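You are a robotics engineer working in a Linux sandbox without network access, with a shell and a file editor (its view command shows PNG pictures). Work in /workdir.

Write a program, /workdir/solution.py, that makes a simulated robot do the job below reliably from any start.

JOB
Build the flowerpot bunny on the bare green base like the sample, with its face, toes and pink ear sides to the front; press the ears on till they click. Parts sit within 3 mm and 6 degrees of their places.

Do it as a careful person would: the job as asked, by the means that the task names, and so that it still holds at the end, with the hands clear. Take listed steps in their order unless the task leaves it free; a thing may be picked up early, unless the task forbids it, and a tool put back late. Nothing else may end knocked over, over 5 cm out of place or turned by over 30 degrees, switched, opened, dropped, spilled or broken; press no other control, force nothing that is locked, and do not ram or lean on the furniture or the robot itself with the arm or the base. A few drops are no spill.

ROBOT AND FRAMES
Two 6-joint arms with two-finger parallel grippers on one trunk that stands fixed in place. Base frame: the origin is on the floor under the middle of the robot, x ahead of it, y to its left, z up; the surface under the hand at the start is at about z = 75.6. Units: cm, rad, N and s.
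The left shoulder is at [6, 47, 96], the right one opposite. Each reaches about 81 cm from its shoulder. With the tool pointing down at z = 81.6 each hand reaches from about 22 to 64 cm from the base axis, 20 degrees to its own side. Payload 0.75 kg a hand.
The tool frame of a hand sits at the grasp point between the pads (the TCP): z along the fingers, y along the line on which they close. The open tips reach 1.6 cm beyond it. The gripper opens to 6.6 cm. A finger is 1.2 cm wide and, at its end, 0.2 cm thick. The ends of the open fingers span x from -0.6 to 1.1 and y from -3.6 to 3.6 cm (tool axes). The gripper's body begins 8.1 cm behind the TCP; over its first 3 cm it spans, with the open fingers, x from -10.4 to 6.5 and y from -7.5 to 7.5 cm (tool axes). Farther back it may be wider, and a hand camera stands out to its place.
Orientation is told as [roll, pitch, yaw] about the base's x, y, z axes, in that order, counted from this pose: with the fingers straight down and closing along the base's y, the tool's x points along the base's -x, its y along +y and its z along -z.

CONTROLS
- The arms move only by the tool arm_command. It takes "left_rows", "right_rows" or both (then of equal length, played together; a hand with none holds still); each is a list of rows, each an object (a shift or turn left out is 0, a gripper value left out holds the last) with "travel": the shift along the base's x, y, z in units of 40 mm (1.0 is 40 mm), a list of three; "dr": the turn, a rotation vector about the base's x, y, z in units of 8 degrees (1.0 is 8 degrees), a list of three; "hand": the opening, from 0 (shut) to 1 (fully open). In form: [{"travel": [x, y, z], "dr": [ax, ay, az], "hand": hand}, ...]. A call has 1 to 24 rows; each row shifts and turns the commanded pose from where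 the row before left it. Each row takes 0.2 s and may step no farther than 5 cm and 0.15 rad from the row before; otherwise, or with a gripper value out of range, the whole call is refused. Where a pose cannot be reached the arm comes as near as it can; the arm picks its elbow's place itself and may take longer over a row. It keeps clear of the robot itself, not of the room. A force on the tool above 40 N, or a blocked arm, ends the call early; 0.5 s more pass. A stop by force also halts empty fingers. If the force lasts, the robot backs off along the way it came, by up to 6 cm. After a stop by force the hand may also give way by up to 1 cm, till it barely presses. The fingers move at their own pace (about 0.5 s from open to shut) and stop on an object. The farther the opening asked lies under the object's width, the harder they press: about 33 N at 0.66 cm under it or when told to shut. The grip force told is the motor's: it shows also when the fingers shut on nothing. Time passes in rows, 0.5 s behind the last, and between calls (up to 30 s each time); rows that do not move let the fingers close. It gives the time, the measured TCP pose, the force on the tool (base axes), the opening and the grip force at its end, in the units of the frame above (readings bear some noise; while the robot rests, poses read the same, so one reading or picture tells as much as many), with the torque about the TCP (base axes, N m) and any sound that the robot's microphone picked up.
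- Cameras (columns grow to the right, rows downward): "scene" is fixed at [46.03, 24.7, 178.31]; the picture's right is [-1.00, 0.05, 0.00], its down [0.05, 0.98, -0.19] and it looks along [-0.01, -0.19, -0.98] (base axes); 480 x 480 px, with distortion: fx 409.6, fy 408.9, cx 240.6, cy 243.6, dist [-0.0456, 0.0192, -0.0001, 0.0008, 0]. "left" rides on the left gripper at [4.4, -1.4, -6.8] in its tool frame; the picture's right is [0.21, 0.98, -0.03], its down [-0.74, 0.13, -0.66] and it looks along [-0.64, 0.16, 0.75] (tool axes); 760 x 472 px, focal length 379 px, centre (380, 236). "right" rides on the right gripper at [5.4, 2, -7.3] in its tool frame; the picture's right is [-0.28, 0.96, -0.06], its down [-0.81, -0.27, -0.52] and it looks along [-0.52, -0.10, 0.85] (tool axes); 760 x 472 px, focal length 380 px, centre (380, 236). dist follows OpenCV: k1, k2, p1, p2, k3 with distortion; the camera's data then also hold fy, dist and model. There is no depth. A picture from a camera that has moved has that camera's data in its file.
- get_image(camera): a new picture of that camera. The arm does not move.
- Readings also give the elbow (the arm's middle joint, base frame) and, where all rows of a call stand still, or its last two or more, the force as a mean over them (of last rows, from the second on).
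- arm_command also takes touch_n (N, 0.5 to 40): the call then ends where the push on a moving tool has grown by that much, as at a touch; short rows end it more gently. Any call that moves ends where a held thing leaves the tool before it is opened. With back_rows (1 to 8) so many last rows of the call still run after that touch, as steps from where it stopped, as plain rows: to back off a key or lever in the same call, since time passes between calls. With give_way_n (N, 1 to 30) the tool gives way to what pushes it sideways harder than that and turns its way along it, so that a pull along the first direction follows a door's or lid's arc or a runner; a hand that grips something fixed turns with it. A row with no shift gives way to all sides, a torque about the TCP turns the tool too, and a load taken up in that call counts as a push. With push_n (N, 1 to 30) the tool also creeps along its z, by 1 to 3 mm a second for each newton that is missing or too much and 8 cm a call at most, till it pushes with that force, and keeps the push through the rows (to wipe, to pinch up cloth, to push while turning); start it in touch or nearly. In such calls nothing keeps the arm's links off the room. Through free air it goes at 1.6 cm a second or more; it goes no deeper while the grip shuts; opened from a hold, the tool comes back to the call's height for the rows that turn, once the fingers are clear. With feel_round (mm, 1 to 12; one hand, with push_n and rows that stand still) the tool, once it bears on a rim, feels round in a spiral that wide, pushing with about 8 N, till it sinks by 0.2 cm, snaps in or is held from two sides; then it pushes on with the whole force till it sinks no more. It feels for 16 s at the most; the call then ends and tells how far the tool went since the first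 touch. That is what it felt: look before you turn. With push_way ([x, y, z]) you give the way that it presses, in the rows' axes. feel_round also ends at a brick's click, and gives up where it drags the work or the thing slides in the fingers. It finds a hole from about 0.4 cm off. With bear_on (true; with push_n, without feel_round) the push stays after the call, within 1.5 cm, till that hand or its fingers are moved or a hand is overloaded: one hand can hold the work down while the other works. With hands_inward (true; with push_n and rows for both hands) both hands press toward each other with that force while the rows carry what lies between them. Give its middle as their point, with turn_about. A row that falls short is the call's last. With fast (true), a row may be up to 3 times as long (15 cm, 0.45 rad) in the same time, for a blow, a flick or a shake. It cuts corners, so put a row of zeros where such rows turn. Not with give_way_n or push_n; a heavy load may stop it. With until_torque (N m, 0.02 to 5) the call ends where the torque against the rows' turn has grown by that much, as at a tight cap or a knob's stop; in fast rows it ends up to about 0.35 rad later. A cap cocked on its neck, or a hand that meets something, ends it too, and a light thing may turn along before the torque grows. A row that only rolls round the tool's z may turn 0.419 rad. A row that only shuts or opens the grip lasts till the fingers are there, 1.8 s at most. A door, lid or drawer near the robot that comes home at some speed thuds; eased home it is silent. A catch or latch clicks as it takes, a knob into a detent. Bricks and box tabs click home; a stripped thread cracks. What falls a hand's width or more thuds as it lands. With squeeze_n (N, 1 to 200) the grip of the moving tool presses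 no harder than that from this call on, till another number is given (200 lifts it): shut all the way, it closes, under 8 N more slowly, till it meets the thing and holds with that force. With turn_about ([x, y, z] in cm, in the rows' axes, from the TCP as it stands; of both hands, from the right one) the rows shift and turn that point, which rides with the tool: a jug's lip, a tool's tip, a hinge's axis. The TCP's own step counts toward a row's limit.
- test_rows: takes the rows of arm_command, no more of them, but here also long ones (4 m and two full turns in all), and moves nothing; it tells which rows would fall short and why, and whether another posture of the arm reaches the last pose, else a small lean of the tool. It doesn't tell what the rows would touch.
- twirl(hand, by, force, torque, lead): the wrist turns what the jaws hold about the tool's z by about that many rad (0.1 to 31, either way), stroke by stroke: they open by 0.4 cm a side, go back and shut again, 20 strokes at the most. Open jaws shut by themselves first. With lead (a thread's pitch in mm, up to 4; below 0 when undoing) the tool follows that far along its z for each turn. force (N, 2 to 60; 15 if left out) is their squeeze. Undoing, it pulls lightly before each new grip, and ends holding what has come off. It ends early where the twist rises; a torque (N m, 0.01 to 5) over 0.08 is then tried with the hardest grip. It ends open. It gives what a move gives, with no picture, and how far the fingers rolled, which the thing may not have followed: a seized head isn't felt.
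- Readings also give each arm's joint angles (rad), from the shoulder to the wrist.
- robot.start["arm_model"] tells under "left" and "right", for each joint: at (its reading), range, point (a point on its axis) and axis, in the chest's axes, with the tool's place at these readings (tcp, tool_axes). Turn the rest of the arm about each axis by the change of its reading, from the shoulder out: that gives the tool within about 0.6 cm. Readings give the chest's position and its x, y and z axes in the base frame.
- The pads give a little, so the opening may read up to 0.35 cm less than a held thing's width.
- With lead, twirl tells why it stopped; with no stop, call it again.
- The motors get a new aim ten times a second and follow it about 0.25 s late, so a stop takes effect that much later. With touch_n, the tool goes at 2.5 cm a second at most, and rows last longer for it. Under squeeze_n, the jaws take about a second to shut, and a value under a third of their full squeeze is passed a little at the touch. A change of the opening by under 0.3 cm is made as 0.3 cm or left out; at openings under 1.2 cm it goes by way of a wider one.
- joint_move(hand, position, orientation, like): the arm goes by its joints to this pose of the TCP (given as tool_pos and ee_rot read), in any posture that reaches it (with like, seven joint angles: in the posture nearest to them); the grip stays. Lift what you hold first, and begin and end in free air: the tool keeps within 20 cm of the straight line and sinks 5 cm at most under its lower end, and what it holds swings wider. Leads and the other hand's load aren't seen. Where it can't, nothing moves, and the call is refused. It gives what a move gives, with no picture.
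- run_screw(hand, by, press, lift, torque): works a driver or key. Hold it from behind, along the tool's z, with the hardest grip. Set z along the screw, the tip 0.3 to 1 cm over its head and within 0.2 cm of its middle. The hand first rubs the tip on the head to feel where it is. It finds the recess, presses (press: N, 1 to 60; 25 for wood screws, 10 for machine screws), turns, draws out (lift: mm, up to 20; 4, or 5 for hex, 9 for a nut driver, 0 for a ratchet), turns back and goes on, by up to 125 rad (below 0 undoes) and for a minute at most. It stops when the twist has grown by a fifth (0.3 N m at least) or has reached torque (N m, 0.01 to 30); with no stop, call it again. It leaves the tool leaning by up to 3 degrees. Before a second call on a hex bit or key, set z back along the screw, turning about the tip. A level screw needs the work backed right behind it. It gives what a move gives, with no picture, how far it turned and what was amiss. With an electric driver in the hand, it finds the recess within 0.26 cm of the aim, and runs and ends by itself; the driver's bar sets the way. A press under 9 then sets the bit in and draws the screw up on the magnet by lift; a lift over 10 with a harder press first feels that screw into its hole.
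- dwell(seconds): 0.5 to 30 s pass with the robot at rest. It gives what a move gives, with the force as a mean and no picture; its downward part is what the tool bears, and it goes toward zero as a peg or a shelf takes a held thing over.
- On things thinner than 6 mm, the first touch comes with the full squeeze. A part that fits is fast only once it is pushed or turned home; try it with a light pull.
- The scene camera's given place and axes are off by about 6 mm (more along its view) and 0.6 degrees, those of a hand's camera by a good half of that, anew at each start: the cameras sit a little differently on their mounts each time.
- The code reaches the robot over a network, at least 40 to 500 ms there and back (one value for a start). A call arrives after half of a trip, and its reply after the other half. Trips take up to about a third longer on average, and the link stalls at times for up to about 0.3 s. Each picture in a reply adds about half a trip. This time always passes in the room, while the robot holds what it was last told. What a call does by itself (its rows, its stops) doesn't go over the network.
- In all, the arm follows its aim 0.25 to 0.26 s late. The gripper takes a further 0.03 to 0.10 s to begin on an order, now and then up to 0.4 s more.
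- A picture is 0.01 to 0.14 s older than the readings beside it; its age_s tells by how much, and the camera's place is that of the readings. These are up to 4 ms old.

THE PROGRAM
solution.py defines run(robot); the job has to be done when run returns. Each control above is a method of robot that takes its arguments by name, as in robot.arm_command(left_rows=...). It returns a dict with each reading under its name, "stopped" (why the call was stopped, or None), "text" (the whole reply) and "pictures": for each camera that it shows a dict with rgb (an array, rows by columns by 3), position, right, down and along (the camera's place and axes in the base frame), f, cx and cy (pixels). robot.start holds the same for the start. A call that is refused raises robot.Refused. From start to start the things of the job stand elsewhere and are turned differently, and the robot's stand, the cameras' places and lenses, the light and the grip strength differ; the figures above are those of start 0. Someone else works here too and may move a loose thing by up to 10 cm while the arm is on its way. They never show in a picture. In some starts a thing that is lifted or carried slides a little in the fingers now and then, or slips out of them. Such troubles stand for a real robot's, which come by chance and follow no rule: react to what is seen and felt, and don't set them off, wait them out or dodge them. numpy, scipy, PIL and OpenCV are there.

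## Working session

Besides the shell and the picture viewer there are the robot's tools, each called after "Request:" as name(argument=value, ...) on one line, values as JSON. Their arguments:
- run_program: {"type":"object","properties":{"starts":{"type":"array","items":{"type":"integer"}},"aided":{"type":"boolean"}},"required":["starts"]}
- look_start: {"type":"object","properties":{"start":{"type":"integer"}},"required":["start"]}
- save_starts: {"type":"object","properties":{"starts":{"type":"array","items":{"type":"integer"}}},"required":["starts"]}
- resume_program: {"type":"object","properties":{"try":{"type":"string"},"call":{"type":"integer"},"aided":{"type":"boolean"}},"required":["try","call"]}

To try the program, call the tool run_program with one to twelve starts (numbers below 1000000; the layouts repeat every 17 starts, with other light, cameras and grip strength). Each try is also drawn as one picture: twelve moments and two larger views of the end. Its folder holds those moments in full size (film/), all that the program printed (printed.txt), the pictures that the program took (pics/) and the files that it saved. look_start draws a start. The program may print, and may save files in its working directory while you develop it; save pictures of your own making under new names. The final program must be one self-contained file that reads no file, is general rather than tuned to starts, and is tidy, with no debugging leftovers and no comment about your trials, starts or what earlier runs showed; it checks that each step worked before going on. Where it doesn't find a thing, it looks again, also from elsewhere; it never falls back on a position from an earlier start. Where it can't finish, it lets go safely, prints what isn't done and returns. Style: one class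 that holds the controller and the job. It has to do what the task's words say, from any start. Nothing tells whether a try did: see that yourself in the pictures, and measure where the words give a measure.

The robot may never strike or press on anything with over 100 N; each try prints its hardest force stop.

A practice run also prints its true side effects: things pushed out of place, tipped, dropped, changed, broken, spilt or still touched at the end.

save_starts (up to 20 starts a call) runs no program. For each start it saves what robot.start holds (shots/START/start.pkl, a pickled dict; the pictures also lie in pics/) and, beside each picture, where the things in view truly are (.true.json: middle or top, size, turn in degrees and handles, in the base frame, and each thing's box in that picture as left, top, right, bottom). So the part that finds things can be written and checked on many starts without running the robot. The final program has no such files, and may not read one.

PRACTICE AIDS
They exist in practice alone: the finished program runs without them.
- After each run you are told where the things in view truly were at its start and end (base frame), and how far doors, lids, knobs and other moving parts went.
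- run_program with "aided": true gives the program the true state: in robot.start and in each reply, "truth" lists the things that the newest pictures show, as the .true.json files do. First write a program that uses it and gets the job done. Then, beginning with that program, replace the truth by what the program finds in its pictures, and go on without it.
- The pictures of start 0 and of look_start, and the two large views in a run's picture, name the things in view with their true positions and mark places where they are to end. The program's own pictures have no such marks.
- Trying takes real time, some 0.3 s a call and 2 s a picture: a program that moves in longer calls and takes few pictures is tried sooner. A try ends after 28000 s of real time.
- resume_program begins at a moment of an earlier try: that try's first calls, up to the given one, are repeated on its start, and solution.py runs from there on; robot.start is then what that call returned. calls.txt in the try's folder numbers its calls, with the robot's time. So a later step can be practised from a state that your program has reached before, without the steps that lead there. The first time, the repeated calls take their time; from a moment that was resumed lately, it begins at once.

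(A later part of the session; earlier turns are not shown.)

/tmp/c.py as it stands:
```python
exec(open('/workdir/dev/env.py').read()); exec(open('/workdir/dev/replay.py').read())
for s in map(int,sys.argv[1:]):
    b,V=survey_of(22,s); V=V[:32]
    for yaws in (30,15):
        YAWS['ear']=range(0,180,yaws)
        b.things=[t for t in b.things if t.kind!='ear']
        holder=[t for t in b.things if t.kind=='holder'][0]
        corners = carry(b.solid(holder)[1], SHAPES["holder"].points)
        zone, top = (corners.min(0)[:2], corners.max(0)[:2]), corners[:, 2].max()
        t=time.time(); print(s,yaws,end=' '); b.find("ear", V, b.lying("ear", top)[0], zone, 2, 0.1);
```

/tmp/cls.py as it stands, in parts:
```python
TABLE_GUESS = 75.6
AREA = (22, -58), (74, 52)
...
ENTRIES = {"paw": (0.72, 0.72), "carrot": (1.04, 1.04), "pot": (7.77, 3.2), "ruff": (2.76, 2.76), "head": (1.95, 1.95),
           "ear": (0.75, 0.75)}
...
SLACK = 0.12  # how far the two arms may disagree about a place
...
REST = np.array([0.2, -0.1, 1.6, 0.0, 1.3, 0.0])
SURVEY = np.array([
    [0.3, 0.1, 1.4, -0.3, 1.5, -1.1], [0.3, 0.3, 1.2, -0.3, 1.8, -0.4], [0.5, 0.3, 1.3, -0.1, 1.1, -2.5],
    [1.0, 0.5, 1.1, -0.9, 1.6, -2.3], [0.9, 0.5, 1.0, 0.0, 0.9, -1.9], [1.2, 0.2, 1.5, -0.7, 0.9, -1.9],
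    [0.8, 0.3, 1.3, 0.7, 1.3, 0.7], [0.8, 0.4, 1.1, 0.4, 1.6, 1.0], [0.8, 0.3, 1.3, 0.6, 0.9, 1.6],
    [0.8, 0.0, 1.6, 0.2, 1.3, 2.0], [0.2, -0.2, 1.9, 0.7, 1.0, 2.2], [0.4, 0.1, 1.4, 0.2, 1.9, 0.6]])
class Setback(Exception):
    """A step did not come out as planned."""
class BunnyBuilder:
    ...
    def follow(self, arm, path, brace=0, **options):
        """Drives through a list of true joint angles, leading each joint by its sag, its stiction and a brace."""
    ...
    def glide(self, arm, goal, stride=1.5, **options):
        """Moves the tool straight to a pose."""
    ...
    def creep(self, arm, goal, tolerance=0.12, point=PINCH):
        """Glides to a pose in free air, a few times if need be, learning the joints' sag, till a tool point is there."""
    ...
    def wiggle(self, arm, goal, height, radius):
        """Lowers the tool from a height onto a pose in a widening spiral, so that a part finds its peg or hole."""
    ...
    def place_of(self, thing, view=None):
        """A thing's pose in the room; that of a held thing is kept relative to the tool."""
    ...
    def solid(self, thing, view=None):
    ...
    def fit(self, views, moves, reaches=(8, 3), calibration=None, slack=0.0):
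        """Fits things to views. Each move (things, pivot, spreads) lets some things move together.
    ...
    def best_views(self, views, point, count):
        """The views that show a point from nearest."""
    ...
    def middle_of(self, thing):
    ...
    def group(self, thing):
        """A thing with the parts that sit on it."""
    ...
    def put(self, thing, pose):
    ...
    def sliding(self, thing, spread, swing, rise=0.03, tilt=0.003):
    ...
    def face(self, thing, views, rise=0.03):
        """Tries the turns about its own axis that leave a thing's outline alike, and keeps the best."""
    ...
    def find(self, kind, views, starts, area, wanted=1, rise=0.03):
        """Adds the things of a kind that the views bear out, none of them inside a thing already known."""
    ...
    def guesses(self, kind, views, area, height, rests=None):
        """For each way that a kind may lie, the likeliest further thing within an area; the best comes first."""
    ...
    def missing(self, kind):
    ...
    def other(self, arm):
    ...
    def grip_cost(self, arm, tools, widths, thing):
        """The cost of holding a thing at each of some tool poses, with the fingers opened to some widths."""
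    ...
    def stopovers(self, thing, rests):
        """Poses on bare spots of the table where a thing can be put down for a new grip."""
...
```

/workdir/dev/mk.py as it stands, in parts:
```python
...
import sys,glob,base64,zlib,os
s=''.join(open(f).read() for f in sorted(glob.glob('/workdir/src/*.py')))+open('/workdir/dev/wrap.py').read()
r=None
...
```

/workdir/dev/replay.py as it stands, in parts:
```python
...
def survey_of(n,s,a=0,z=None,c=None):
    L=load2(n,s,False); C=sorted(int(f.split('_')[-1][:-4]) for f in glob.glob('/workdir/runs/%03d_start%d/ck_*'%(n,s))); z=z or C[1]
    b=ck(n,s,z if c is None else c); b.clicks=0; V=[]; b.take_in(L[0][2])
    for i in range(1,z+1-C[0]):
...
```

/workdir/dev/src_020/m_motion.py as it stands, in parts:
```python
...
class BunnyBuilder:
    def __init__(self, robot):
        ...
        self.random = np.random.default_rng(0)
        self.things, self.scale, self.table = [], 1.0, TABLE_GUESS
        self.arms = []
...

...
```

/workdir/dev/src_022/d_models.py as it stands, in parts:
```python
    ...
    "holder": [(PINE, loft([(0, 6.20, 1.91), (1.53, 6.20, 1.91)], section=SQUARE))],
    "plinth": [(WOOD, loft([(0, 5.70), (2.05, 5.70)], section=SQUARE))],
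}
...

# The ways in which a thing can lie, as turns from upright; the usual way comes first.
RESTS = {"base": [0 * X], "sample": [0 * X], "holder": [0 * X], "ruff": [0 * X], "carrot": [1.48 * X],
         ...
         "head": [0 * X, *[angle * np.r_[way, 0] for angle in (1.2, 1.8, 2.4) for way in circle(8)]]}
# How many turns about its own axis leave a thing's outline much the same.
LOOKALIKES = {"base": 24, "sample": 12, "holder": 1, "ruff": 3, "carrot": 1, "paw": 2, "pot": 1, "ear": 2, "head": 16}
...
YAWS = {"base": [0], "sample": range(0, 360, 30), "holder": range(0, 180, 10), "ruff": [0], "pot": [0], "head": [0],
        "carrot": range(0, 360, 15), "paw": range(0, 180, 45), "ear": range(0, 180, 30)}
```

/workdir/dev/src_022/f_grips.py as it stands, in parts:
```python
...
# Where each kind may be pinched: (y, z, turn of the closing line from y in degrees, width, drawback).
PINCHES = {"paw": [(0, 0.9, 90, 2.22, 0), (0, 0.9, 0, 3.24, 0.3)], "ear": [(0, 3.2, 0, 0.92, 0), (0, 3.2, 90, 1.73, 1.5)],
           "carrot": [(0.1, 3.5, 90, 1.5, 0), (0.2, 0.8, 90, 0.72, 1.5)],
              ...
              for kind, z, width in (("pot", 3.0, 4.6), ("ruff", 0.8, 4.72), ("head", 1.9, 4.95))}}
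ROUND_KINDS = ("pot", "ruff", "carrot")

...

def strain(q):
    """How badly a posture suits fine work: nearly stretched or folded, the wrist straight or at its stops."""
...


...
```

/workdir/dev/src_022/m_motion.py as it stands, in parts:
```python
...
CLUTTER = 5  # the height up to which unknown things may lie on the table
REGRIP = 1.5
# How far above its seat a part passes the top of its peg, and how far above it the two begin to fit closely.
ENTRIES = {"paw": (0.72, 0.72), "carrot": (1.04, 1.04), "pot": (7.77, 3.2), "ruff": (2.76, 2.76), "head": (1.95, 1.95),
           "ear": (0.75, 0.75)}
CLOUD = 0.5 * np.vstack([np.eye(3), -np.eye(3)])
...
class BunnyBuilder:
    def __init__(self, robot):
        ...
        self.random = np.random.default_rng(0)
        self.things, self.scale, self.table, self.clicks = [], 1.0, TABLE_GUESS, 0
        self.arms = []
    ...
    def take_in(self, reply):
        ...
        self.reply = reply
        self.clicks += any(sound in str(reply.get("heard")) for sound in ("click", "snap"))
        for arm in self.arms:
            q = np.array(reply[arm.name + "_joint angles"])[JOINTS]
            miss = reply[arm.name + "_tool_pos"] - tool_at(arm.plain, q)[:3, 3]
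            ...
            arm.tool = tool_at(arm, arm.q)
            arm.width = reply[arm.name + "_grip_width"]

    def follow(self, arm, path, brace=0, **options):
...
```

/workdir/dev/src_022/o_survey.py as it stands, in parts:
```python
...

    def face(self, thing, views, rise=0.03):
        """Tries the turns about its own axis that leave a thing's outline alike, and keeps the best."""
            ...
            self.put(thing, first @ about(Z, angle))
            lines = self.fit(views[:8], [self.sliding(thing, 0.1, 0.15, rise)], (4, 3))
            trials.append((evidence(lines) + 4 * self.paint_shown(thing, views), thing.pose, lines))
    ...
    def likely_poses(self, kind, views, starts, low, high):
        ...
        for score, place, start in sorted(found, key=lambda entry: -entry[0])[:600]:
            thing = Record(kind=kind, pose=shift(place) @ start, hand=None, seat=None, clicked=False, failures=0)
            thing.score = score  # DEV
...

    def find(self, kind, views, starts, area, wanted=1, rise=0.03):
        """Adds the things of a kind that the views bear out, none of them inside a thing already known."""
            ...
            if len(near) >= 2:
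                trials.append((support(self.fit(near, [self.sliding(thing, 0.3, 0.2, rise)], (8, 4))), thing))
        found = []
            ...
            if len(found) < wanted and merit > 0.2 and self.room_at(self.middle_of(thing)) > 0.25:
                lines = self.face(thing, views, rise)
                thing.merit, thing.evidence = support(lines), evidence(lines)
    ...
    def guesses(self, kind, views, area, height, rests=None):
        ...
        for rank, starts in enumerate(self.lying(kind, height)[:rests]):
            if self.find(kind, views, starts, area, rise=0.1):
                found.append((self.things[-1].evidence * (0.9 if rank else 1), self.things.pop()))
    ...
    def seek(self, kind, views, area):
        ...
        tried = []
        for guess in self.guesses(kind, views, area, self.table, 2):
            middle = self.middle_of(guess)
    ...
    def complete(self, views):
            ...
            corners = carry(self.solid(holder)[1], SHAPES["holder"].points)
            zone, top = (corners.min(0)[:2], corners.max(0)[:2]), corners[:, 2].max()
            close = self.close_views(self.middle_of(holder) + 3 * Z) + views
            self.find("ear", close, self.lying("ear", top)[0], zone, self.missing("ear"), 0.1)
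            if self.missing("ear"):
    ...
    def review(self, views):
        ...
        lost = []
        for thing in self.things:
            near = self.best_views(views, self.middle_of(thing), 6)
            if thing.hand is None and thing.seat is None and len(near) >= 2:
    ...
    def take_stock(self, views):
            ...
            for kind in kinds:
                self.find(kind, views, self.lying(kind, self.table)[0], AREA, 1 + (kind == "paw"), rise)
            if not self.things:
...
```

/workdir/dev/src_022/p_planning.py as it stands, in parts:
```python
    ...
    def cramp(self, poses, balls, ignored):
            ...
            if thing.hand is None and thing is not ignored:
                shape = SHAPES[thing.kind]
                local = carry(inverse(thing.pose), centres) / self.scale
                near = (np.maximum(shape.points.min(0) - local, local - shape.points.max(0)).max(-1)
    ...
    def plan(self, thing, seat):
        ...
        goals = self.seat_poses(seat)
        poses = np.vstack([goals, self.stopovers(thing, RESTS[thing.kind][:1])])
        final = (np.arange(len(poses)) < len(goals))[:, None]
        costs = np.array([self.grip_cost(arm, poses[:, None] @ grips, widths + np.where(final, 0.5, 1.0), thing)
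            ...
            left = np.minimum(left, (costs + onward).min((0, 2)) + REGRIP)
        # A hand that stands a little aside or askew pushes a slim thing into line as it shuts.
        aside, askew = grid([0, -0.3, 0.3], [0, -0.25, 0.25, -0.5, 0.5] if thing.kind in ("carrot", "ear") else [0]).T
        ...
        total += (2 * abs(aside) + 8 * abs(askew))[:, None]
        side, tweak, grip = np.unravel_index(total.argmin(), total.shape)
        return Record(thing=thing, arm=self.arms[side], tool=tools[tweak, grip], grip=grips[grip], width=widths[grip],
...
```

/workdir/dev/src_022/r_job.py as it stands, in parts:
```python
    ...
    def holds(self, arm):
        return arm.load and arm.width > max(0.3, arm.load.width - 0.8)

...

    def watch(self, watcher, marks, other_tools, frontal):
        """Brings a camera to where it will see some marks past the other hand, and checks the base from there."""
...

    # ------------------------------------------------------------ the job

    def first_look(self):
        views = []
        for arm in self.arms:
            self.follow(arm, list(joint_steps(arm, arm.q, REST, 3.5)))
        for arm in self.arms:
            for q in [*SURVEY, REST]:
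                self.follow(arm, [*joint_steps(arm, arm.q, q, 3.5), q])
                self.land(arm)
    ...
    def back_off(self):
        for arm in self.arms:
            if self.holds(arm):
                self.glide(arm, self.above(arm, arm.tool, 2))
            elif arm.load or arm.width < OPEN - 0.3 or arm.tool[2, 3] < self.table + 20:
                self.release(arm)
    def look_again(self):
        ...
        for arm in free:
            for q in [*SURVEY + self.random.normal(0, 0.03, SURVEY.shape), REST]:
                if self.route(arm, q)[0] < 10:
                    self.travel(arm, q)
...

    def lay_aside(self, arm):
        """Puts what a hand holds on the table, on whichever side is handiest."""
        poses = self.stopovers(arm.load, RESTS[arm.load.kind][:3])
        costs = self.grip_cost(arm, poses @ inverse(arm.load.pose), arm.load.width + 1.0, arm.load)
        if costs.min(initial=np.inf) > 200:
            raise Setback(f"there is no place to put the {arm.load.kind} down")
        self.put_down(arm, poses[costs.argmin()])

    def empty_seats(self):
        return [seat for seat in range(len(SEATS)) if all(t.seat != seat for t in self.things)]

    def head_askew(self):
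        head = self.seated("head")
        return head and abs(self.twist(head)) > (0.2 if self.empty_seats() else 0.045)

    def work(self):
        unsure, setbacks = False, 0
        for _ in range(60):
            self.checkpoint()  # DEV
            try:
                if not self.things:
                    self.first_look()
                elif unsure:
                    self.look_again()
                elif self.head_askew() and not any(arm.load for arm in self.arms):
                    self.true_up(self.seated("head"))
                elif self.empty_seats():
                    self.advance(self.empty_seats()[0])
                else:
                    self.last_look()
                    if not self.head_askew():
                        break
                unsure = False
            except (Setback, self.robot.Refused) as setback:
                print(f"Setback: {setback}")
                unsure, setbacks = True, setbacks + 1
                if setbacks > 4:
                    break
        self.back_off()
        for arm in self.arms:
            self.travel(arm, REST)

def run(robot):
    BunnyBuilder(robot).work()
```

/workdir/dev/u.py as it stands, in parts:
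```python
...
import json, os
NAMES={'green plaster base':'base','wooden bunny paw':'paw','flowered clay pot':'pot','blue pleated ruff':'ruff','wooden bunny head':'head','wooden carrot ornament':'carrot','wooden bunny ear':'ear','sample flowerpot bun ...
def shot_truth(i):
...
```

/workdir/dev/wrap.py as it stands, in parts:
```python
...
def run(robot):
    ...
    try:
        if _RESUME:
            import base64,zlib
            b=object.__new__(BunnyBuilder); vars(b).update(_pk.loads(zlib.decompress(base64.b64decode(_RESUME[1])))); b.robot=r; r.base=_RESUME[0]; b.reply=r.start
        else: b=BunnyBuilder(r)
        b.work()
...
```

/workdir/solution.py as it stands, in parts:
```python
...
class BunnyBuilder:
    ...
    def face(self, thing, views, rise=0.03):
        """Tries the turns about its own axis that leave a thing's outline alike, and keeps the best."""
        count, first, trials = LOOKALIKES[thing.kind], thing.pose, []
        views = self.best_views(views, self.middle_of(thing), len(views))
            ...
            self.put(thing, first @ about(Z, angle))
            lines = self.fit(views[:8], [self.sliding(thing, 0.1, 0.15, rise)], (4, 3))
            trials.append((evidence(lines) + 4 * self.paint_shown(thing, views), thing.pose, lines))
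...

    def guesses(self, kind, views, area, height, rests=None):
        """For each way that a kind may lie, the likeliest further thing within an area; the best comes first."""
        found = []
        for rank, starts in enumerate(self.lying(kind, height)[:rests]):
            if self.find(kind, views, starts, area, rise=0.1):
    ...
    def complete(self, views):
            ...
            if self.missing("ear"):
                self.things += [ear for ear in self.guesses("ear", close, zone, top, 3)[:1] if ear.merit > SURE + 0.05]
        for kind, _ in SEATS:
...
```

```bash
cd /workdir; cat > dev/sub.py <<'E'
import glob as _g
def _f(f): return f if '/' in f else _g.glob('/workdir/src/'+f+'*')[0]
def sub(f,a,b):
    f=_f(f); s=open(f).read(); assert s.count(a)==1,(f,a,s.count(a)); open(f,'w').write(s.replace(a,b))
def between(f,a,b,new):
    f=_f(f); s=open(f).read(); i=s.index(a); j=s.index(b,i) if b else len(s); open(f,'w').write(s[:i]+new+s[j:])
E
python3 /tmp/e.py; export OMP_NUM_THREADS=1; python3 /tmp/c.py 119 122 125 > /tmp/o1 & python3 /tmp/c.py 126 127 > /tmp/o2; wait; cat /tmp/o1 /tmp/o2
cat > /tmp/d.py <<'E'
exec(open('/workdir/dev/env.py').read()); exec(open('/workdir/dev/replay.py').read())
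ims=[]
for s in (119,122):
    b,V=survey_of(22,s); V=V[:32]
    e=[t for t in b.things if t.kind=='ear'][0]; h=[t for t in b.things if t.kind=='holder'][0]
    T=[t for t in V[0].truth if 'bunny ear' in t['name']]; H=[t for t in V[0].truth if 'holder' in t['name']][0]
    off=b.middle_of(h)-H['centre']; off[2]=0
    T=max(T,key=lambda t:norm(t['centre']+off-b.middle_of(e)))
    print(off,T,e.pose[:3,3],carry(b.solid(h)[1], SHAPES["holder"].points))
    n=Record(kind='ear',pose=shift(np.r_[(T['centre']+off)[:2],e.pose[2,3]])@about(Z,np.radians(T['yaw'])),hand=None,seat=None)
    W=b.best_views(V,b.middle_of(n),8); L=b.fit(W,[b.sliding(n,.3,.2,.1)],(8,4)); print(support(L),n.pose[:3,3],[V.index(w) if 0 else [i for i,v in enumerate(V) if v is w] for w in W])
    ims+=draw(b,n,W,L,5,190)
mont(ims,8)
E
python3 /tmp/d.py
```

```text
119 30 find ear ['0.48/0.31', '0.52/0.22'] others ['0.11/0.14', '0.11/0.13', '0.09/0.13', '0.05/0.12', '0.08/0.12', '0.09/0.12']
119 15 find ear ['0.48/0.31', '0.52/0.28'] others ['0.10/0.14', '0.06/0.13', '0.07/0.13', '0.11/0.13', '0.06/0.13', '0.05/0.12']
122 30 find ear ['0.55/0.27', '0.47/0.28'] others ['0.11/0.16', '0.13/0.14', '0.09/0.14', '0.07/0.14', '0.06/0.13', '0.09/0.13']
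122 15 find ear ['0.53/0.33', '0.47/0.28'] others ['0.10/0.16', '0.15/0.15', '0.10/0.15', '0.07/0.14', '0.09/0.14', '0.08/0.14']
125 30 find ear ['0.55/0.27', '0.58/0.27'] others ['0.10/0.15', '0.10/0.15', '0.08/0.15', '0.09/0.15', '0.09/0.15', '0.10/0.14']
125 15 find ear ['0.58/0.33', '0.55/0.32'] others ['0.09/0.17', '0.09/0.16', '0.10/0.15', '0.08/0.15', '0.08/0.15', '0.09/0.14']
126 30 find ear ['0.55/0.38', '0.53/0.31'] others ['0.09/0.15', '0.11/0.15', '0.08/0.13', '0.05/0.13', '0.06/0.13', '0.06/0.12']
126 15 find ear ['0.55/0.38', '0.53/0.36'] others ['0.11/0.16', '0.09/0.16', '0.08/0.15', '0.08/0.15', '0.11/0.15', '0.07/0.14']
127 30 find ear ['0.50/0.27', '0.53/0.35'] others ['0.05/0.15', '0.09/0.14']
127 15 find ear ['0.50/0.27', '0.53/0.35'] others ['0.06/0.15', '0.05/0.15']Traceback (most recent call last):
  File "/tmp/d.py", line 6, in <module>
    T=[t for t in V[0].truth if 'bunny ear' in t['name']]; H=[t for t in V[0].truth if 'holder' in t['name']][0]
                                                             ~~~~~~~~~~~~~~~~~~~~~~~~~~~~~~~~~~~~~~~~~~~~~~~~^^^
IndexError: list index out of range
```

View /workdir/v/a.png

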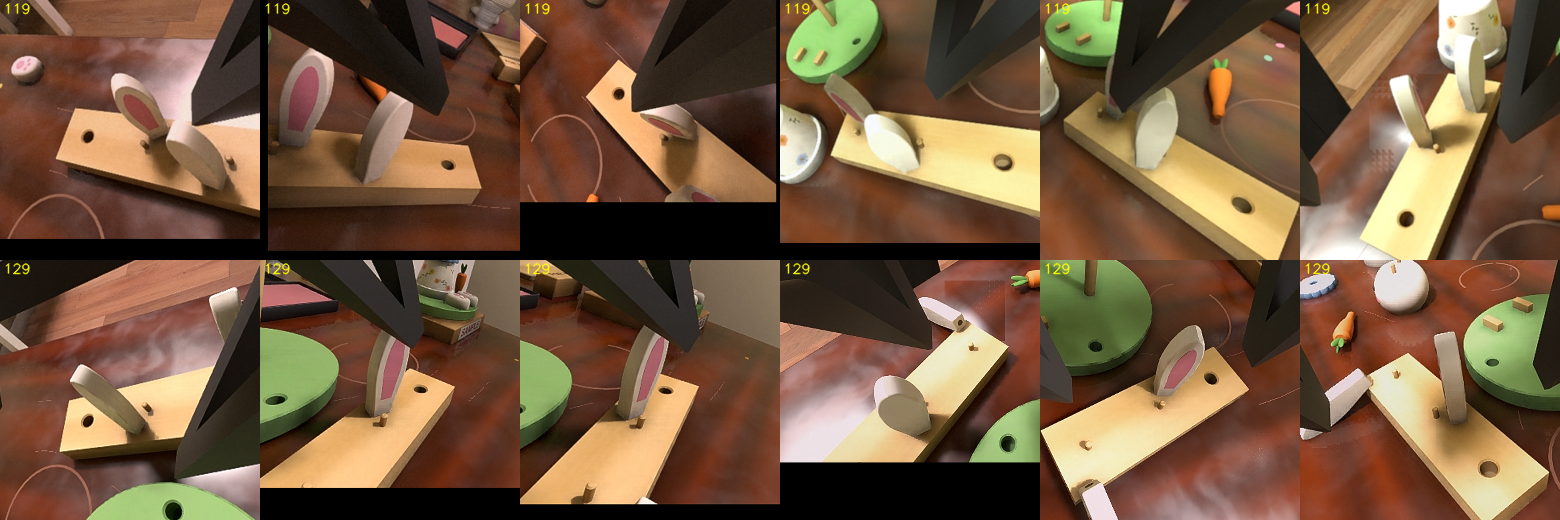

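```bash
cd /workdir; cat > /tmp/e.py <<'E'
exec(open('/workdir/dev/sub.py').read())
sub('d_','''    "plinth": [''','''    "room for ears": [(FOLIAGE, loft([(0, 6.8, 2.5), (7.2, 6.8, 2.5)], section=SQUARE))],
    "plinth": [''')
between('d_','# The ways in which a thing can lie','# How many turns about','''# The ways in which a thing can lie, as turns from upright: the usual way, two that suit a bare table, and others.
RESTS = {"base": [0 * X], "sample": [0 * X], "holder": [0 * X], "ruff": [0 * X], "carrot": [1.48 * X],
         "paw": [0 * X, np.pi / 2 * Y, np.pi * Y], "pot": [0 * X, 1.79 * X, np.pi * X],
         "ear": [0 * X, np.pi / 2 * X, -np.pi / 2 * X, 1.25 * X, 1.9 * X, np.pi / 2 * Y],
         "head": [0 * X, 1.3 * X, -1.3 * X, 0.9 * X, 1.75 * X, 2.2 * X, 2.665 * X]}
''')
sub('d_','"ear": range(0, 180, 30)','"ear": range(0, 180, 15)')
between('f_','PINCHES = {','ROUND_KINDS','''PINCHES = {"paw": [(0, 0.9, 90, 2.22, 0), (0, 0.9, 0, 3.24, 0.3), (0, 0.5, 0, 3.24, 0.6)],
           "carrot": [(0.1, 3.5, 90, 1.5, 0), (0.2, 0.8, 90, 0.72, 1.5)],
           "pot": [(0, 0.9, 90, 5.52, 0), (0, 2.4, 90, 4.85, 1)],
           "ruff": [(0, 0.8, way, 4.72, 0) for way in range(0, 180, 15)],
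           "head": [(0, 1.9, way, 4.95, 0) for way in range(0, 180, 15)],
           "ear": [(0, 3.2, 0, 0.92, 0), (0.3, 3.0, 90, 1.73, 1.5), (-0.3, 3.0, 90, 1.73, 1.5)]}
''')
sub('f_','''def strain(q):''','''def approaches(kind, pose, grips):
    """Tool poses that lead to some grips on a thing, in a few variants, and the drawback of each variant.

    A hand that stands a little aside or askew pushes a slim thing into line as it shuts; the pot is alike all round.
    """
    if kind == "pot":
        return pose @ about(Z, np.radians(range(0, 180, 15)))[:, None] @ grips, 0
    aside, askew = grid([0, -0.3, 0.3], [0, -0.25, 0.25, -0.5, 0.5] if kind in ("carrot", "ear") else [0]).T
    pinches = nudge(pose @ grips @ shift(PINCH + np.outer(aside, Y))[:, None], np.outer(askew, np.eye(6)[5])[:, None])
    return pinches @ shift(-PINCH), (2 * abs(aside) + 8 * abs(askew))[:, None]


def strain(q):''')
between('p_','        # A hand that stands a little aside','        side, tweak, grip =','''        tools, detours = approaches(thing.kind, self.place_of(thing), grips)
        total = [self.grip_cost(arm, tools, widths + 1.0, thing) for arm in self.arms] + onward + drawbacks + detours
''')
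sub('p_','''                shape = SHAPES[thing.kind]
''','''                shape = SHAPES["room for ears" if thing.kind == "holder" and wary else thing.kind]
''')
sub('p_','''        for thing in self.things:
            if thing.hand is None and thing is not ignored:''','''        wary = self.missing("ear") and not (ignored and ignored.kind == "ear")
        for thing in self.things:
            if thing.hand is None and thing is not ignored:''')
sub('p_','''        poses = np.vstack([goals, self.stopovers(thing, RESTS[thing.kind][:1])])
''','''        toppled = self.place_of(thing)[2, :3] @ turn(RESTS[thing.kind][0])[2, :3] < 0.9
        poses = np.vstack([goals, self.stopovers(thing, RESTS[thing.kind][:3 if toppled or thing.hand else 1])])
''')
# search
sub('o_','def face(self, thing, views, rise=0.03):','def face(self, thing, views, *give):')
sub('o_','[self.sliding(thing, 0.1, 0.15, rise)]','[self.sliding(thing, 0.1, 0.15, *give)]')
sub('o_','wanted=1, rise=0.03):','wanted=1, give=(0.1, 0.003)):')
sub('o_','[self.sliding(thing, 0.3, 0.2, rise)]','[self.sliding(thing, 0.3, 0.2, *give)]')
sub('o_','self.face(thing, views, rise)','self.face(thing, views, *give)')
sub('o_','self.find(kind, views, starts, area, rise=0.1)','self.find(kind, views, starts, area, 1, (0.3, 0.08) if rank else (0.1, 0.003))')
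sub('o_','zone, self.missing("ear"), 0.1)','zone, self.missing("ear"))')
sub('o_','1 + (kind == "paw"), rise)','1 + (kind == "paw"), (rise, 0.003))')
sub('o_','area, self.table, 2):','area, self.table, 3):')
sub('o_','zone, top = (corners.min(0)[:2], corners.max(0)[:2]),','zone, top = (corners.min(0)[:2] - 0.5, corners.max(0)[:2] + 0.5),')
sub('m_','''            arm.width = reply[arm.name + "_grip_width"]
''','''            arm.width, arm.squeeze = reply[arm.name + "_grip_width"], reply[arm.name + "_finger_force"]
''')
sub('r_','return arm.load and arm.width > max(0.3, arm.load.width - 0.8)','return arm.load and arm.width > arm.load.width / 2 and arm.squeeze > 3')
between('r_','    def watch(self','    # ------------------------------------------------------------ the job','''    def lay_aside(self, arm):
        """Puts what a hand holds on the table, on whichever side is handiest."""
        poses = self.stopovers(arm.load, RESTS[arm.load.kind][:3])
        costs = self.grip_cost(arm, poses @ inverse(arm.load.pose), arm.load.width + 1.0, arm.load) - 2 * poses[:, 2, 2]
        if costs.min(initial=np.inf) > 200:
            raise Setback(f"there is no place to put the {arm.load.kind} down")
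        self.put_down(arm, poses[costs.argmin()])

    # ------------------------------------------------------------ seating the parts

    def over(self, arm, height):
        """The tool pose that holds a part some height above the seat that it is bound for."""
        return shift(height * Z) @ self.seat_pose(arm.load.goal) @ arm.load.spin @ inverse(arm.load.pose)

    def mouth(self, arm):
        """The point, on the tool, at which a held part's hole or pin begins to fit closely."""
        clear, entry = ENTRIES[arm.load.kind]
        return carry(arm.load.pose, (clear - entry) * self.scale * Z)

    def offset(self, arm):
        return carry(arm.tool, self.mouth(arm)) - carry(self.over(arm, 0), self.mouth(arm))

    def watch(self, watcher, marks, other_tools, frontal):
        """Brings a camera to where it will see some marks past the other hand, and checks the base from there."""
        other_q = joints_for(self.other(watcher), np.array(other_tools))
        q = self.viewpoint(watcher, marks, other_q, -frontal * self.things[0].pose[:3, 1])
        if q is None:
            raise Setback(f"the {watcher.name} camera has no view of the work")
        self.travel(watcher, q)
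        self.confirm(watcher, self.things[0], 0.2)

    def sight(self, arm, doubt):
        """Measures a held part against the work with both cameras; returns their views."""
        before = self.offset(arm)  # DEV
        views = self.check_hold(arm, self.other(arm))
        lines = self.fit(views, [self.in_hand(arm, doubt), *self.on_base(arm.load.goal, doubt)], (12, 5, 3, 3), slack=SLACK)
        self.show('sight', lines, arm.load)  # DEV
        print('  offset', before.round(2), self.offset(arm).round(2), np.degrees(step_between(self.over(arm, 0), arm.tool)[3:]).round(1))  # DEV
        for subject in (self.things[0], arm.load):
            if refuted(lines, subject, 0.2):
                raise Setback(f"the {subject.kind} is not where it should be")
        return views

    def thread(self, arm):
        """Starts a held part on its peg or in its hole while the other hand's camera watches."""
        part = arm.load
        clear, entry = np.multiply(ENTRIES[part.kind], self.scale)
        peg = carry(self.seat_pose(part.goal), clear * Z)
        host = min(self.group(self.things[0]),
                   key=lambda t: depth_outside(SHAPES[t.kind], carry(inverse(t.pose), peg) / self.scale))
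        self.watch(self.other(arm), [(peg, host), (peg + 2 * Z, part)],
                   [self.over(arm, height) for height in (clear + 1.5, 0, clear + 5)],
                   {"ear": 2.5, "head": 1.5}.get(part.kind, 0))
        self.travel(arm, joints_for(arm, self.above(arm, self.over(arm, clear), 3)))
        self.check_hold(arm)
        self.creep(arm, self.over(arm, clear + 1.5), 0.2)
        self.check_front(part, self.sight(arm, 1.0))
        for radius in np.linspace(0.17, 0.3, 6) - 0.05 * (part.kind == "ear"):
            self.creep(arm, self.over(arm, entry + 0.5), 0.15, self.mouth(arm))
            self.sight(arm, 0.7)
            self.creep(arm, self.over(arm, entry + 0.3), 0.08, self.mouth(arm))
            self.wiggle(arm, self.over(arm, entry - 0.7), 0.8, radius)
            print('  down', (self.offset(arm) - entry * Z).round(2), self.reply[arm.name + '_contact_force'])  # DEV
            if self.offset(arm)[2] < entry - 0.4:
                return
            self.sight(arm, 0.5)  # DEV
            self.glide(arm, shift(0.8 * Z) @ arm.tool)
        raise Setback(f"the {part.kind} does not go on")

    def click_on(self, arm):
        """Presses a held ear ever harder, turning it after the swivelling head until friction holds the two."""
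        for force in (1, 3, 4, 6, 9, 12, 15, 18, 21, 24):
            if not arm.load.clicked and self.offset(arm)[2] > -0.45:
                if force < 7:
                    self.sight(arm, 0.5)
                self.press(arm, shift(self.offset(arm)) @ self.over(arm, 0), self.mouth(arm), force)
        self.follow(arm, [arm.q, arm.q])

    def leave_seated(self, arm):
        part = arm.load
        print('  home', self.offset(arm).round(2), self.reply[arm.name + '_contact_force'])  # DEV
        part.pose, part.seat, part.hand, arm.load = self.seat_pose(part.goal) @ part.spin, part.goal, None, None
        self.release(arm)
        self.inspect(part.seat, [part])

    def insert(self, arm, seat, pose):
        arm.load.goal, arm.load.spin = seat, inverse(self.seat_pose(seat)) @ pose
        self.thread(arm)
        if arm.load.kind == "ear":
            self.click_on(arm)
        else:
            self.wiggle(arm, self.over(arm, -0.4), self.offset(arm)[2] + 0.4, 0.08)
        self.leave_seated(arm)

    def take_in_seat(self, part):
        """Shuts a hand, with room to straighten it, on a seated part; returns the arm and the part's pose on its tool."""
        grips, widths, drawbacks = grips_for(part.kind, self.scale)
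        tools = part.pose @ about(Z, [0, np.clip(-self.twist(part), -0.7, 0.7)])[:, None] @ grips
        costs = [self.grip_cost(arm, tools, widths + 1.0, part).sum(0) for arm in self.arms] + drawbacks
        side, grip = np.unravel_index((costs + self.random.uniform(0, 0.2, costs.shape)).argmin(), costs.shape)
        print('PLAN in seat', part.kind, np.degrees(self.twist(part)).round(1), costs[side, grip].round(2))  # DEV
        if costs[side, grip] > 50:
            raise Setback(f"no hand gets at the {part.kind} in its seat")
        plan = Record(arm=self.arms[side], thing=part, tool=tools[0, grip], grip=grips[grip], width=widths[grip])
        marks = [(point, part) for point in carry(self.solid(part)[1], MARKS[part.kind][2])]
        self.watch(self.other(plan.arm), marks, [*tools[:, grip], shift(8 * Z) @ plan.tool], 2.5)
        return plan.arm, self.grasp(plan)

    def press_again(self, ear):
        arm, ear.pose = self.take_in_seat(ear)
        ear.seat, ear.hand, ear.width, arm.load = None, arm, arm.width, ear
        self.click_on(arm)
        self.leave_seated(arm)
        if not ear.clicked:
            raise Setback("the ear does not click")

    def true_up(self, head):
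        """Takes the head where it sits and turns its face to the front."""
        arm, _ = self.take_in_seat(head)
        for limit in (0.7, 0.1, 0.1):
            self.inspect(head.seat, [head])
            if abs(self.twist(head)) > 0.015:
                hold = inverse(arm.tool) @ head.pose
                self.glide(arm, head.pose @ about(Z, np.clip(-self.twist(head), -limit, limit)) @ inverse(hold))
                self.put(head, arm.tool @ hold)
        self.release(arm)
        self.inspect(head.seat, [head])

''')
s=open('/workdir/src/r_job.py').read(); i=s.rindex('    def lay_aside'); j=s.index('    def empty_seats'); open('/workdir/src/r_job.py','w').write(s[:i]+s[j:])
sub('m_','''        self.clicks += any(sound in str(reply.get("heard")) for sound in ("click", "snap"))
        for arm in self.arms:
''','''        for arm in self.arms:
            if arm.load and arm.load.kind == "ear" and arm.load.goal:
                arm.load.clicked |= any(sound in str(reply.get("heard")) for sound in ("click", "snap"))
''')
sub('m_','self.things, self.scale, self.table, self.clicks = [], 1.0, TABLE_GUESS, 0','self.things, self.scale, self.table = [], 1.0, TABLE_GUESS')
sub('o_','hand=None, seat=None, clicked=False','hand=None, seat=None, goal=None, clicked=False')
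sub('r_','''            if self.holds(arm):
                self.glide(arm, self.above(arm, arm.tool, 2))
''','''            if arm.load and arm.load.clicked:
                self.leave_seated(arm)
            elif self.holds(arm):
                self.glide(arm, self.above(arm, arm.tool, 2))
''')
sub('r_','''            for q in [*SURVEY, REST]:
''','''            for q in self.survey():
''')
sub('r_','''            for q in [*SURVEY + self.random.normal(0, 0.03, SURVEY.shape), REST]:
''','''            for q in self.survey():
''')
sub('r_','''    def first_look(self):
''','''    def survey(self):
        """Postures from which a hand's camera overlooks the table, a little different each time."""
        return [*SURVEY + self.random.uniform(-0.05, 0.05, SURVEY.shape) * [1, 0.4, 0.4, 1, 1, 2], REST]

    def first_look(self):
''')
between('r_','    def work(self):','def run(robot)','''    def loose_ears(self):
        return [t for t in self.things if t.kind == "ear" and t.seat is not None and not t.clicked]

    def step(self):
        """Does the next thing that the bunny needs; returns whether it stands finished."""
        hands_free = not any(arm.load for arm in self.arms)
        if not self.things:
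            self.first_look()
        elif self.loose_ears() and hands_free:
            self.press_again(self.loose_ears()[0])
        elif self.head_askew() and hands_free:
            self.true_up(self.seated("head"))
        elif self.empty_seats():
            self.advance(self.empty_seats()[0])
        else:
            self.last_look()
            return not self.head_askew()
        return False

    def wind_up(self):
        """Puts down whatever is held, takes the hands away and tells what is not done."""
        for _ in range(4):
            try:
                self.back_off()
                for arm in self.arms:
                    if arm.load:
                        self.lay_aside(arm)
                    self.travel(arm, REST)
                break
            except (Setback, self.robot.Refused) as setback:
                print(f"Setback: {setback}")
        undone = [f"the {SEATS[seat][0]} is not in its seat" for seat in self.empty_seats()]
        undone += ["an ear has not clicked"] * len(self.loose_ears()) + ["the head is askew"] * bool(self.head_askew())
        print("Not done: " + "; ".join(undone) if undone else "The bunny is built.")

    def work(self):
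        unsure, setbacks = False, 0
        for _ in range(MOST_STEPS):
            self.checkpoint()  # DEV
            try:
                if unsure and self.things:
                    self.look_again()
                elif self.step():
                    break
                unsure = False
            except (Setback, self.robot.Refused) as setback:
                print(f"Setback: {setback}")
                unsure, setbacks = True, setbacks + 1
                if setbacks > MOST_SETBACKS:
                    break
        self.wind_up()


''')
sub('m_','REGRIP = 1.5\n','REGRIP = 1.5\nMOST_STEPS, MOST_SETBACKS = 80, 14\nMOST_SETBACKS = 5  # DEV\n')
E
python3 /tmp/e.py && sed -i 's/ b.clicks=0;//' dev/replay.py && python3 dev/mk.py && cat > /tmp/c.py <<'E'
exec(open('/workdir/dev/env.py').read()); exec(open('/workdir/dev/replay.py').read())
def rep(b,G):
    for g in G: print('   ->',g.kind,'%.2f'%g.merit,b.middle_of(g).round(1),'tilt',np.degrees(np.arccos(g.pose[2,2])).round())
if sys.argv[1]=='119':
    C=sorted(int(f.split('_')[-1][:-4]) for f in glob.glob('/workdir/runs/022_start119/ck_*')); print(C)
    z=C[C.index(291)+1]
    b,V=survey_of(22,119,291,z); V=V[:26]; print([(t.kind,b.middle_of(t).round(1)) for t in b.things])
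    b.things=[t for t in b.things if t.kind not in('ear','pot')]
    t=time.time(); G=b.guesses('pot',V,AREA,b.table,3); rep(b,G); b.things+=G[:1]; print(time.time()-t)
    for k in (0,1): G=b.guesses('ear',V,AREA,b.table,3); rep(b,G); b.things+=G[:1]; print(time.time()-t)
else:
    b,V=survey_of(22,129); V=V[:32]
    G=b.guesses('ear',V[27:],AREA,b.table); rep(b,G)
    C=sorted(int(f.split('_')[-1][:-4]) for f in glob.glob('/workdir/runs/022_start129/ck_*')); print(C)
    b,V=survey_of(22,129,C[-2],C[-1]); print(len(V))
    G=b.guesses('ear',V[:26],AREA,b.table); rep(b,G)
    G=b.guesses('ear',V[:32],AREA,b.table); rep(b,G)
E
export OMP_NUM_THREADS=1; python3 /tmp/c.py 119 > /tmp/o1 2>&1 & python3 /tmp/c.py 129 > /tmp/o2 2>&1; wait; cut -c1-330 /tmp/o1 /tmp/o2
```

```text
[0, 133, 166, 190, 225, 246, 276, 291, 405, 461, 517, 573]
[('base', array([48.3,  0.2, 76.5])), ('sample', array([ 43.6, -32.4,  76.7])), ('holder', array([ 37.6, -11.4,  76.4])), ('head', array([43., 19., 78.])), ('ruff', array([54.5, 16.4, 76.2])), ('carrot', array([46.8, -3.8, 79.2])), ('paw', array([44.7, -0.8, 77.9])), ('paw', array([45.2,  2.3, 77.9])), ('ear', array([ 34.1, -15.
find pot [] others ['0.17/0.33', '0.11/0.33', '0.11/0.31', '0.17/0.30', '0.11/0.28', '0.15/0.27']
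find pot ['0.54/0.41'] others ['0.20/0.27', '0.17/0.25', '0.20/0.25']
find pot [] others ['0.18/0.29', '0.19/0.29', '0.14/0.23', '0.14/0.23', '0.14/0.22', '0.17/0.21']
   -> pot 0.54 [ 31.2 -11.   78.1] tilt 102.0
16.30253553390503
find ear [] others ['0.15/0.25', '0.17/0.25', '0.19/0.24', '0.21/0.24', '0.15/0.24', '0.16/0.24']
find ear ['0.61/0.33'] others ['0.51/0.42', '0.37/0.38', '0.31/0.34', '0.31/0.34']
find ear ['0.61/0.32'] others ['0.32/0.43', '0.23/0.39', '0.18/0.36', '0.16/0.34', '0.11/0.29', '0.17/0.29']
   -> ear 0.61 [ 34.1 -15.2  76.1] tilt 90.0
   -> ear 0.61 [ 34.1 -15.2  76.1] tilt 90.0
30.369189977645874
find ear [] others ['0.15/0.25', '0.17/0.25', '0.18/0.24', '0.21/0.24', '0.15/0.24', '0.16/0.24']
find ear ['0.51/0.42'] others ['0.31/0.34', '0.31/0.34', '0.29/0.32', '0.27/0.31']
find ear ['0.51/0.43'] others ['0.18/0.36', '0.17/0.34', '0.15/0.29', '0.18/0.29', '0.13/0.29', '0.13/0.28']
   -> ear 0.51 [ 28.5 -24.5  76.1] tilt 90.0
   -> ear 0.51 [ 28.5 -24.5  76.1] tilt 90.0
45.291465282440186
find ear ['0.40/0.22'] others ['0.19/0.30', '0.23/0.26', '0.19/0.21', '0.15/0.21', '0.12/0.20', '0.16/0.20']
find ear ['0.37/0.28'] others ['0.35/0.31', '0.30/0.30', '0.35/0.28', '0.04/0.26', '0.15/0.24', '0.20/0.23']
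find ear ['0.39/0.28'] others ['0.22/0.29', '0.22/0.28', '0.21/0.27', '0.06/0.25', '0.22/0.23', '0.22/0.23']
find ear ['0.40/0.27'] others ['0.38/0.30', '0.37/0.29', '0.27/0.28', '0.27/0.26', '0.13/0.24']
find ear ['0.37/0.30'] others ['0.45/0.30', '0.33/0.29', '0.28/0.27', '0.28/0.23']
find ear ['0.38/0.26'] others ['0.33/0.29', '0.23/0.28', '0.11/0.24', '0.21/0.24', '0.05/0.22']
   -> ear 0.39 [ 50.9 -25.7  77.3] tilt 89.0
   -> ear 0.37 [ 50.2 -23.4  77.5] tilt 103.0
   -> ear 0.40 [29.4 -9.9 77.3] tilt 73.0
   -> ear 0.37 [29.8 -9.4 77.1] tilt 86.0
   -> ear 0.40 [ 51.5 -20.5  79. ] tilt 0.0
   -> ear 0.38 [ 22.8 -35.3  76.9] tilt 87.0
[0, 136, 156, 190, 208, 241, 260, 291, 322, 354, 386, 430, 537, 642, 745, 850]
44
find ear [] others ['0.17/0.29', '0.15/0.29', '0.17/0.28', '0.24/0.26', '0.10/0.25', '0.13/0.25']
find ear ['0.32/0.36'] others ['0.25/0.40', '0.29/0.40', '0.24/0.38', '0.25/0.37', '0.30/0.34', '0.26/0.34']
find ear ['0.27/0.33'] others ['0.21/0.40', '0.22/0.37', '0.19/0.37', '0.18/0.36', '0.17/0.34', '0.20/0.33']
find ear ['0.35/0.27'] others ['0.22/0.34', '0.29/0.34', '0.28/0.31', '0.29/0.31', '0.27/0.30', '0.26/0.30']
find ear ['0.30/0.27'] others ['0.22/0.35', '0.24/0.33', '0.27/0.33', '0.20/0.31', '0.22/0.30', '0.28/0.29']
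find ear ['0.49/0.37'] others ['0.35/0.38', '0.24/0.38', '0.30/0.37', '0.23/0.37']
   -> ear 0.49 [ 29.5 -10.   77.4] tilt 70.0
   -> ear 0.30 [69.3 -1.6 77.4] tilt 109.0
   -> ear 0.32 [59.6 14.9 76.5] tilt 86.0
   -> ear 0.35 [70.4 10.9 76.5] tilt 87.0
   -> ear 0.27 [ 29.3 -10.   77.3] tilt 110.0
find ear [] others ['0.23/0.26', '0.19/0.25', '0.13/0.25', '0.19/0.25', '0.10/0.24', '0.17/0.24']
find ear ['0.33/0.36'] others ['0.27/0.40', '0.29/0.40', '0.24/0.38', '0.25/0.37', '0.30/0.32', '0.25/0.32']
find ear ['0.28/0.29'] others ['0.19/0.40', '0.21/0.37', '0.20/0.37', '0.18/0.36', '0.17/0.34', '0.17/0.32']
find ear ['0.36/0.27'] others ['0.23/0.34', '0.29/0.31', '0.29/0.30', '0.25/0.30', '0.28/0.29', '0.20/0.29']
find ear ['0.32/0.24'] others ['0.21/0.35', '0.25/0.33', '0.23/0.32', '0.22/0.30', '0.24/0.29', '0.26/0.27']
find ear ['0.60/0.32'] others ['0.36/0.38', '0.29/0.37', '0.34/0.36', '0.39/0.36', '0.34/0.34', '0.32/0.34']
   -> ear 0.60 [ 29.3 -10.   77.4] tilt 110.0
   -> ear 0.28 [69.7 -1.9 76.9] tilt 79.0
   -> ear 0.33 [59.6 14.9 76.6] tilt 87.0
   -> ear 0.32 [59.6 14.9 76.5] tilt 87.0
   -> ear 0.36 [70.4 10.9 76.5] tilt 87.0
```

```bash
cd /workdir; cat > /tmp/e.py <<'E'
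exec(open('/workdir/dev/sub.py').read())
between('o_','        count, first, trials = LOOKALIKES','            lines = self.fit(views[:8]','''        poses, trials = thing.pose @ about(Z, np.linspace(0, 2 * np.pi, LOOKALIKES[thing.kind], endpoint=False)), []
        if thing.kind == "ear" and thing.pose[2, 2] < 0.7:
            poses = np.vstack([poses, poses @ shift(SHAPES["ear"].points.max() * self.scale * Z) @ about(X, np.pi)])
        views = self.best_views(views, self.middle_of(thing), len(views))
        for pose in poses:
            self.put(thing, pose)
''')
sub('o_','Tries the turns about its own axis that leave','Tries the turns that leave')
sub('o_','''        for guess in self.guesses(kind, views, area, self.table, 3):
            middle = self.middle_of(guess)
            if all(''','''        for guess in self.guesses(kind, views, area, self.table):
            middle = self.middle_of(guess)
            if len(tried) < 2 and all(''')
sub('o_','def guesses(self, kind, views, area, height, rests=None):','def guesses(self, kind, views, area, height):')
sub('o_','self.lying(kind, height)[:rests]','self.lying(kind, height)')
sub('o_','zone, top, 3)[:1]','zone, top)[:1]')
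sub('/workdir/dev/wrap.py','''        if _RESUME:
            import base64,zlib
            b=object.__new__(BunnyBuilder); vars(b).update(_pk.loads(zlib.decompress(base64.b64decode(_RESUME[1])))); b.robot=r; r.base=_RESUME[0]; b.reply=r.start
''','''        if r.start['time']>0:
            import base64,zlib
            R=min(_RESUME,key=lambda e:abs(e[2]-r.start['time']))
            b=object.__new__(BunnyBuilder); vars(b).update(_pk.loads(zlib.decompress(base64.b64decode(R[1])))); b.robot=r; r.base=R[0]
            for x in b.things: x.goal=getattr(x,'goal',x.seat)
            b.take_in(r.start)
''')
open('/workdir/dev/mk.py','w').write('''# python3 dev/mk.py [run start call]... : builds the logging version into solution.py
import sys,glob,base64,zlib,os,re
s=''.join(open(f).read() for f in sorted(glob.glob('/workdir/src/*.py')))+open('/workdir/dev/wrap.py').read()
r=[]; A=list(map(int,sys.argv[1:]))
for n,st,c in zip(A[::3],A[1::3],A[2::3]):
    d='/workdir/runs/%03d_start%d/'%(n,st); t=None
    import pickle
    L=pickle.load(open(d+'log.pkl','rb')); c0=min(int(f.split('_')[-1][:-4]) for f in glob.glob(d+'ck_*'))
    t=[x[2]['time'] for x in L[:c-c0+1] if 'time' in x[2]][-1]
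    r.append((c,base64.b64encode(zlib.compress(open(d+'ck_%d.pkl'%c,'rb').read())).decode(),t))
s+='_RESUME=%r\\n'%(r,)
if os.environ.get('EXTRA'): s+=open(os.environ['EXTRA']).read()
compile(s,'s','exec'); open('/workdir/solution.py','w').write(s)
''')
E
python3 /tmp/e.py; python3 dev/mk.py 22 119 291 22 119 276; cat > /tmp/c.py <<'E'
exec(open('/workdir/dev/env.py').read()); exec(open('/workdir/dev/replay.py').read())
b=ck(22,119,276); rng=np.random.default_rng(int(sys.argv[1]))
for kind,seat in (('pot',3),('ear',6),('paw',0),('head',5)):
    t=[t for t in b.things if t.kind==kind][0]; keep=t.pose,t.seat; t.seat=None
    if kind=='paw': seat=keep[1]
    for rest in RESTS[kind]:
        P=b.stopovers(t,[rest]); t.pose=P[rng.integers(len(P))]; t0=time.time(); p=b.plan(t,seat)
        print(kind,rest.round(2),t.pose[:2,3].round(),'cost %.1f'%p.cost,p.arm.name,'w %.1f'%p.width,'lean',np.degrees(np.arccos(-p.tool[2,2])).round(),'in thing',np.degrees(np.arccos(-p.grip[2,2])).round(),'%.0fs'%(time.time()-t0))
    t.pose,t.seat=keep
import resource; print(resource.getrusage(0).ru_maxrss/1e3)
E
export OMP_NUM_THREADS=1; python3 /tmp/c.py 1 > /tmp/o1 2>&1 & python3 /tmp/c.py 2 > /tmp/o2 2>&1; wait; paste /tmp/o1 /tmp/o2 | column -t -s$'\t'
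```

```text
bash: column: command not found
```

```bash
paste /tmp/o1 /tmp/o2
```

```text
pot [0. 0. 0.] [63. 12.] cost 3.6 left w 4.8 lean 30.0 in thing 30.0 1s	pot [0. 0. 0.] [46. 38.] cost 3.3 left w 4.8 lean 30.0 in thing 30.0 1s
pot [1.79 0.   0.  ] [43. 30.] cost 6.0 left w 4.8 lean 43.0 in thing 60.0 2s	pot [1.79 0.   0.  ] [56. 28.] cost 6.7 left w 5.5 lean 7.0 in thing 110.0 2s
pot [3.14 0.   0.  ] [58. 33.] cost 7.1 left w 5.5 lean 40.0 in thing 140.0 2s	pot [3.14 0.   0.  ] [50. 32.] cost 7.1 left w 5.5 lean 40.0 in thing 140.0 2s
ear [0. 0. 0.] [47. 11.] cost 2.0 left w 0.9 lean 10.0 in thing 10.0 1s	ear [0. 0. 0.] [58. 26.] cost 2.0 left w 0.9 lean 10.0 in thing 10.0 1s
ear [1.57 0.   0.  ] [50. 23.] cost 7.4 left w 1.7 lean 30.0 in thing 60.0 3s	ear [1.57 0.   0.  ] [ 47. -10.] cost 7.7 right w 1.7 lean 40.0 in thing 50.0 2s
ear [-1.57 -0.   -0.  ] [48. 33.] cost 5.3 left w 1.7 lean 20.0 in thing 70.0 2s	ear [-1.57 -0.   -0.  ] [43. 38.] cost 5.3 left w 1.7 lean 20.0 in thing 70.0 2s
ear [1.25 0.   0.  ] [48. 40.] cost 6.1 left w 1.7 lean 52.0 in thing 20.0 2s	ear [1.25 0.   0.  ] [61. 10.] cost 17.5 left w 1.7 lean 48.0 in thing 120.0 2s
ear [1.9 0.  0. ] [46. 10.] cost 11.5 left w 1.7 lean 9.0 in thing 100.0 2s	ear [1.9 0.  0. ] [49. 35.] cost 11.5 left w 1.7 lean 9.0 in thing 100.0 2s
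ear [0.   1.57 0.  ] [ 43. -19.] cost 3.7 right w 0.9 lean 30.0 in thing 60.0 2s	ear [0.   1.57 0.  ] [ 44. -12.] cost 8.7 right w 0.9 lean 20.0 in thing 70.0 2s
paw [0. 0. 0.] [58. 26.] cost 3.2 left w 2.2 lean 20.0 in thing 20.0 1s	paw [0. 0. 0.] [38.  9.] cost 4.7 left w 2.2 lean 0.0 in thing 0.0 1s
paw [0.   1.57 0.  ] [67.  4.] cost inf left w 2.2 lean 90.0 in thing 180.0 3s	paw [0.   1.57 0.  ] [46. 39.] cost 4.8 left w 3.2 lean 30.0 in thing 60.0 3s
paw [0.   3.14 0.  ] [63. 12.] cost 15.3 left w 3.2 lean 50.0 in thing 130.0 3s	paw [0.   3.14 0.  ] [58. 33.] cost 9.6 left w 3.2 lean 50.0 in thing 130.0 3s
head [0. 0. 0.] [46. 20.] cost 0.9 left w 4.9 lean 30.0 in thing 30.0 4s	head [0. 0. 0.] [58. 33.] cost 0.3 left w 4.9 lean 30.0 in thing 30.0 4s
head [1.3 0.  0. ] [39. 11.] cost 2.9 left w 4.9 lean 24.0 in thing 50.0 5s	head [1.3 0.  0. ] [49. 32.] cost 2.6 left w 4.9 lean 24.0 in thing 50.0 5s
head [-1.3 -0.  -0. ] [47. 19.] cost 0.6 left w 4.9 lean 14.0 in thing 60.0 5s	head [-1.3 -0.  -0. ] [39. 18.] cost 0.5 left w 4.9 lean 24.0 in thing 50.0 5s
head [0.9 0.  0. ] [ 47. -18.] cost 3.8 right w 4.9 lean 12.0 in thing 40.0 5s	head [0.9 0.  0. ] [52. 24.] cost 2.1 left w 4.9 lean 22.0 in thing 30.0 5s
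head [1.75 0.   0.  ] [65. 11.] cost 4.3 left w 4.9 lean 40.0 in thing 60.0 5s	head [1.75 0.   0.  ] [ 48. -14.] cost 4.0 right w 4.9 lean 0.0 in thing 100.0 5s
head [2.2 0.  0. ] [ 47. -14.] cost 5.2 right w 4.9 lean 6.0 in thing 120.0 5s	head [2.2 0.  0. ] [45. 20.] cost 3.9 left w 4.9 lean 26.0 in thing 100.0 5s
head [2.66 0.   0.  ] [46. 13.] cost 7.5 left w 4.9 lean 23.0 in thing 130.0 5s	head [2.66 0.   0.  ] [50. 32.] cost 4.4 left w 4.9 lean 33.0 in thing 120.0 5s
987.172	984.9
```

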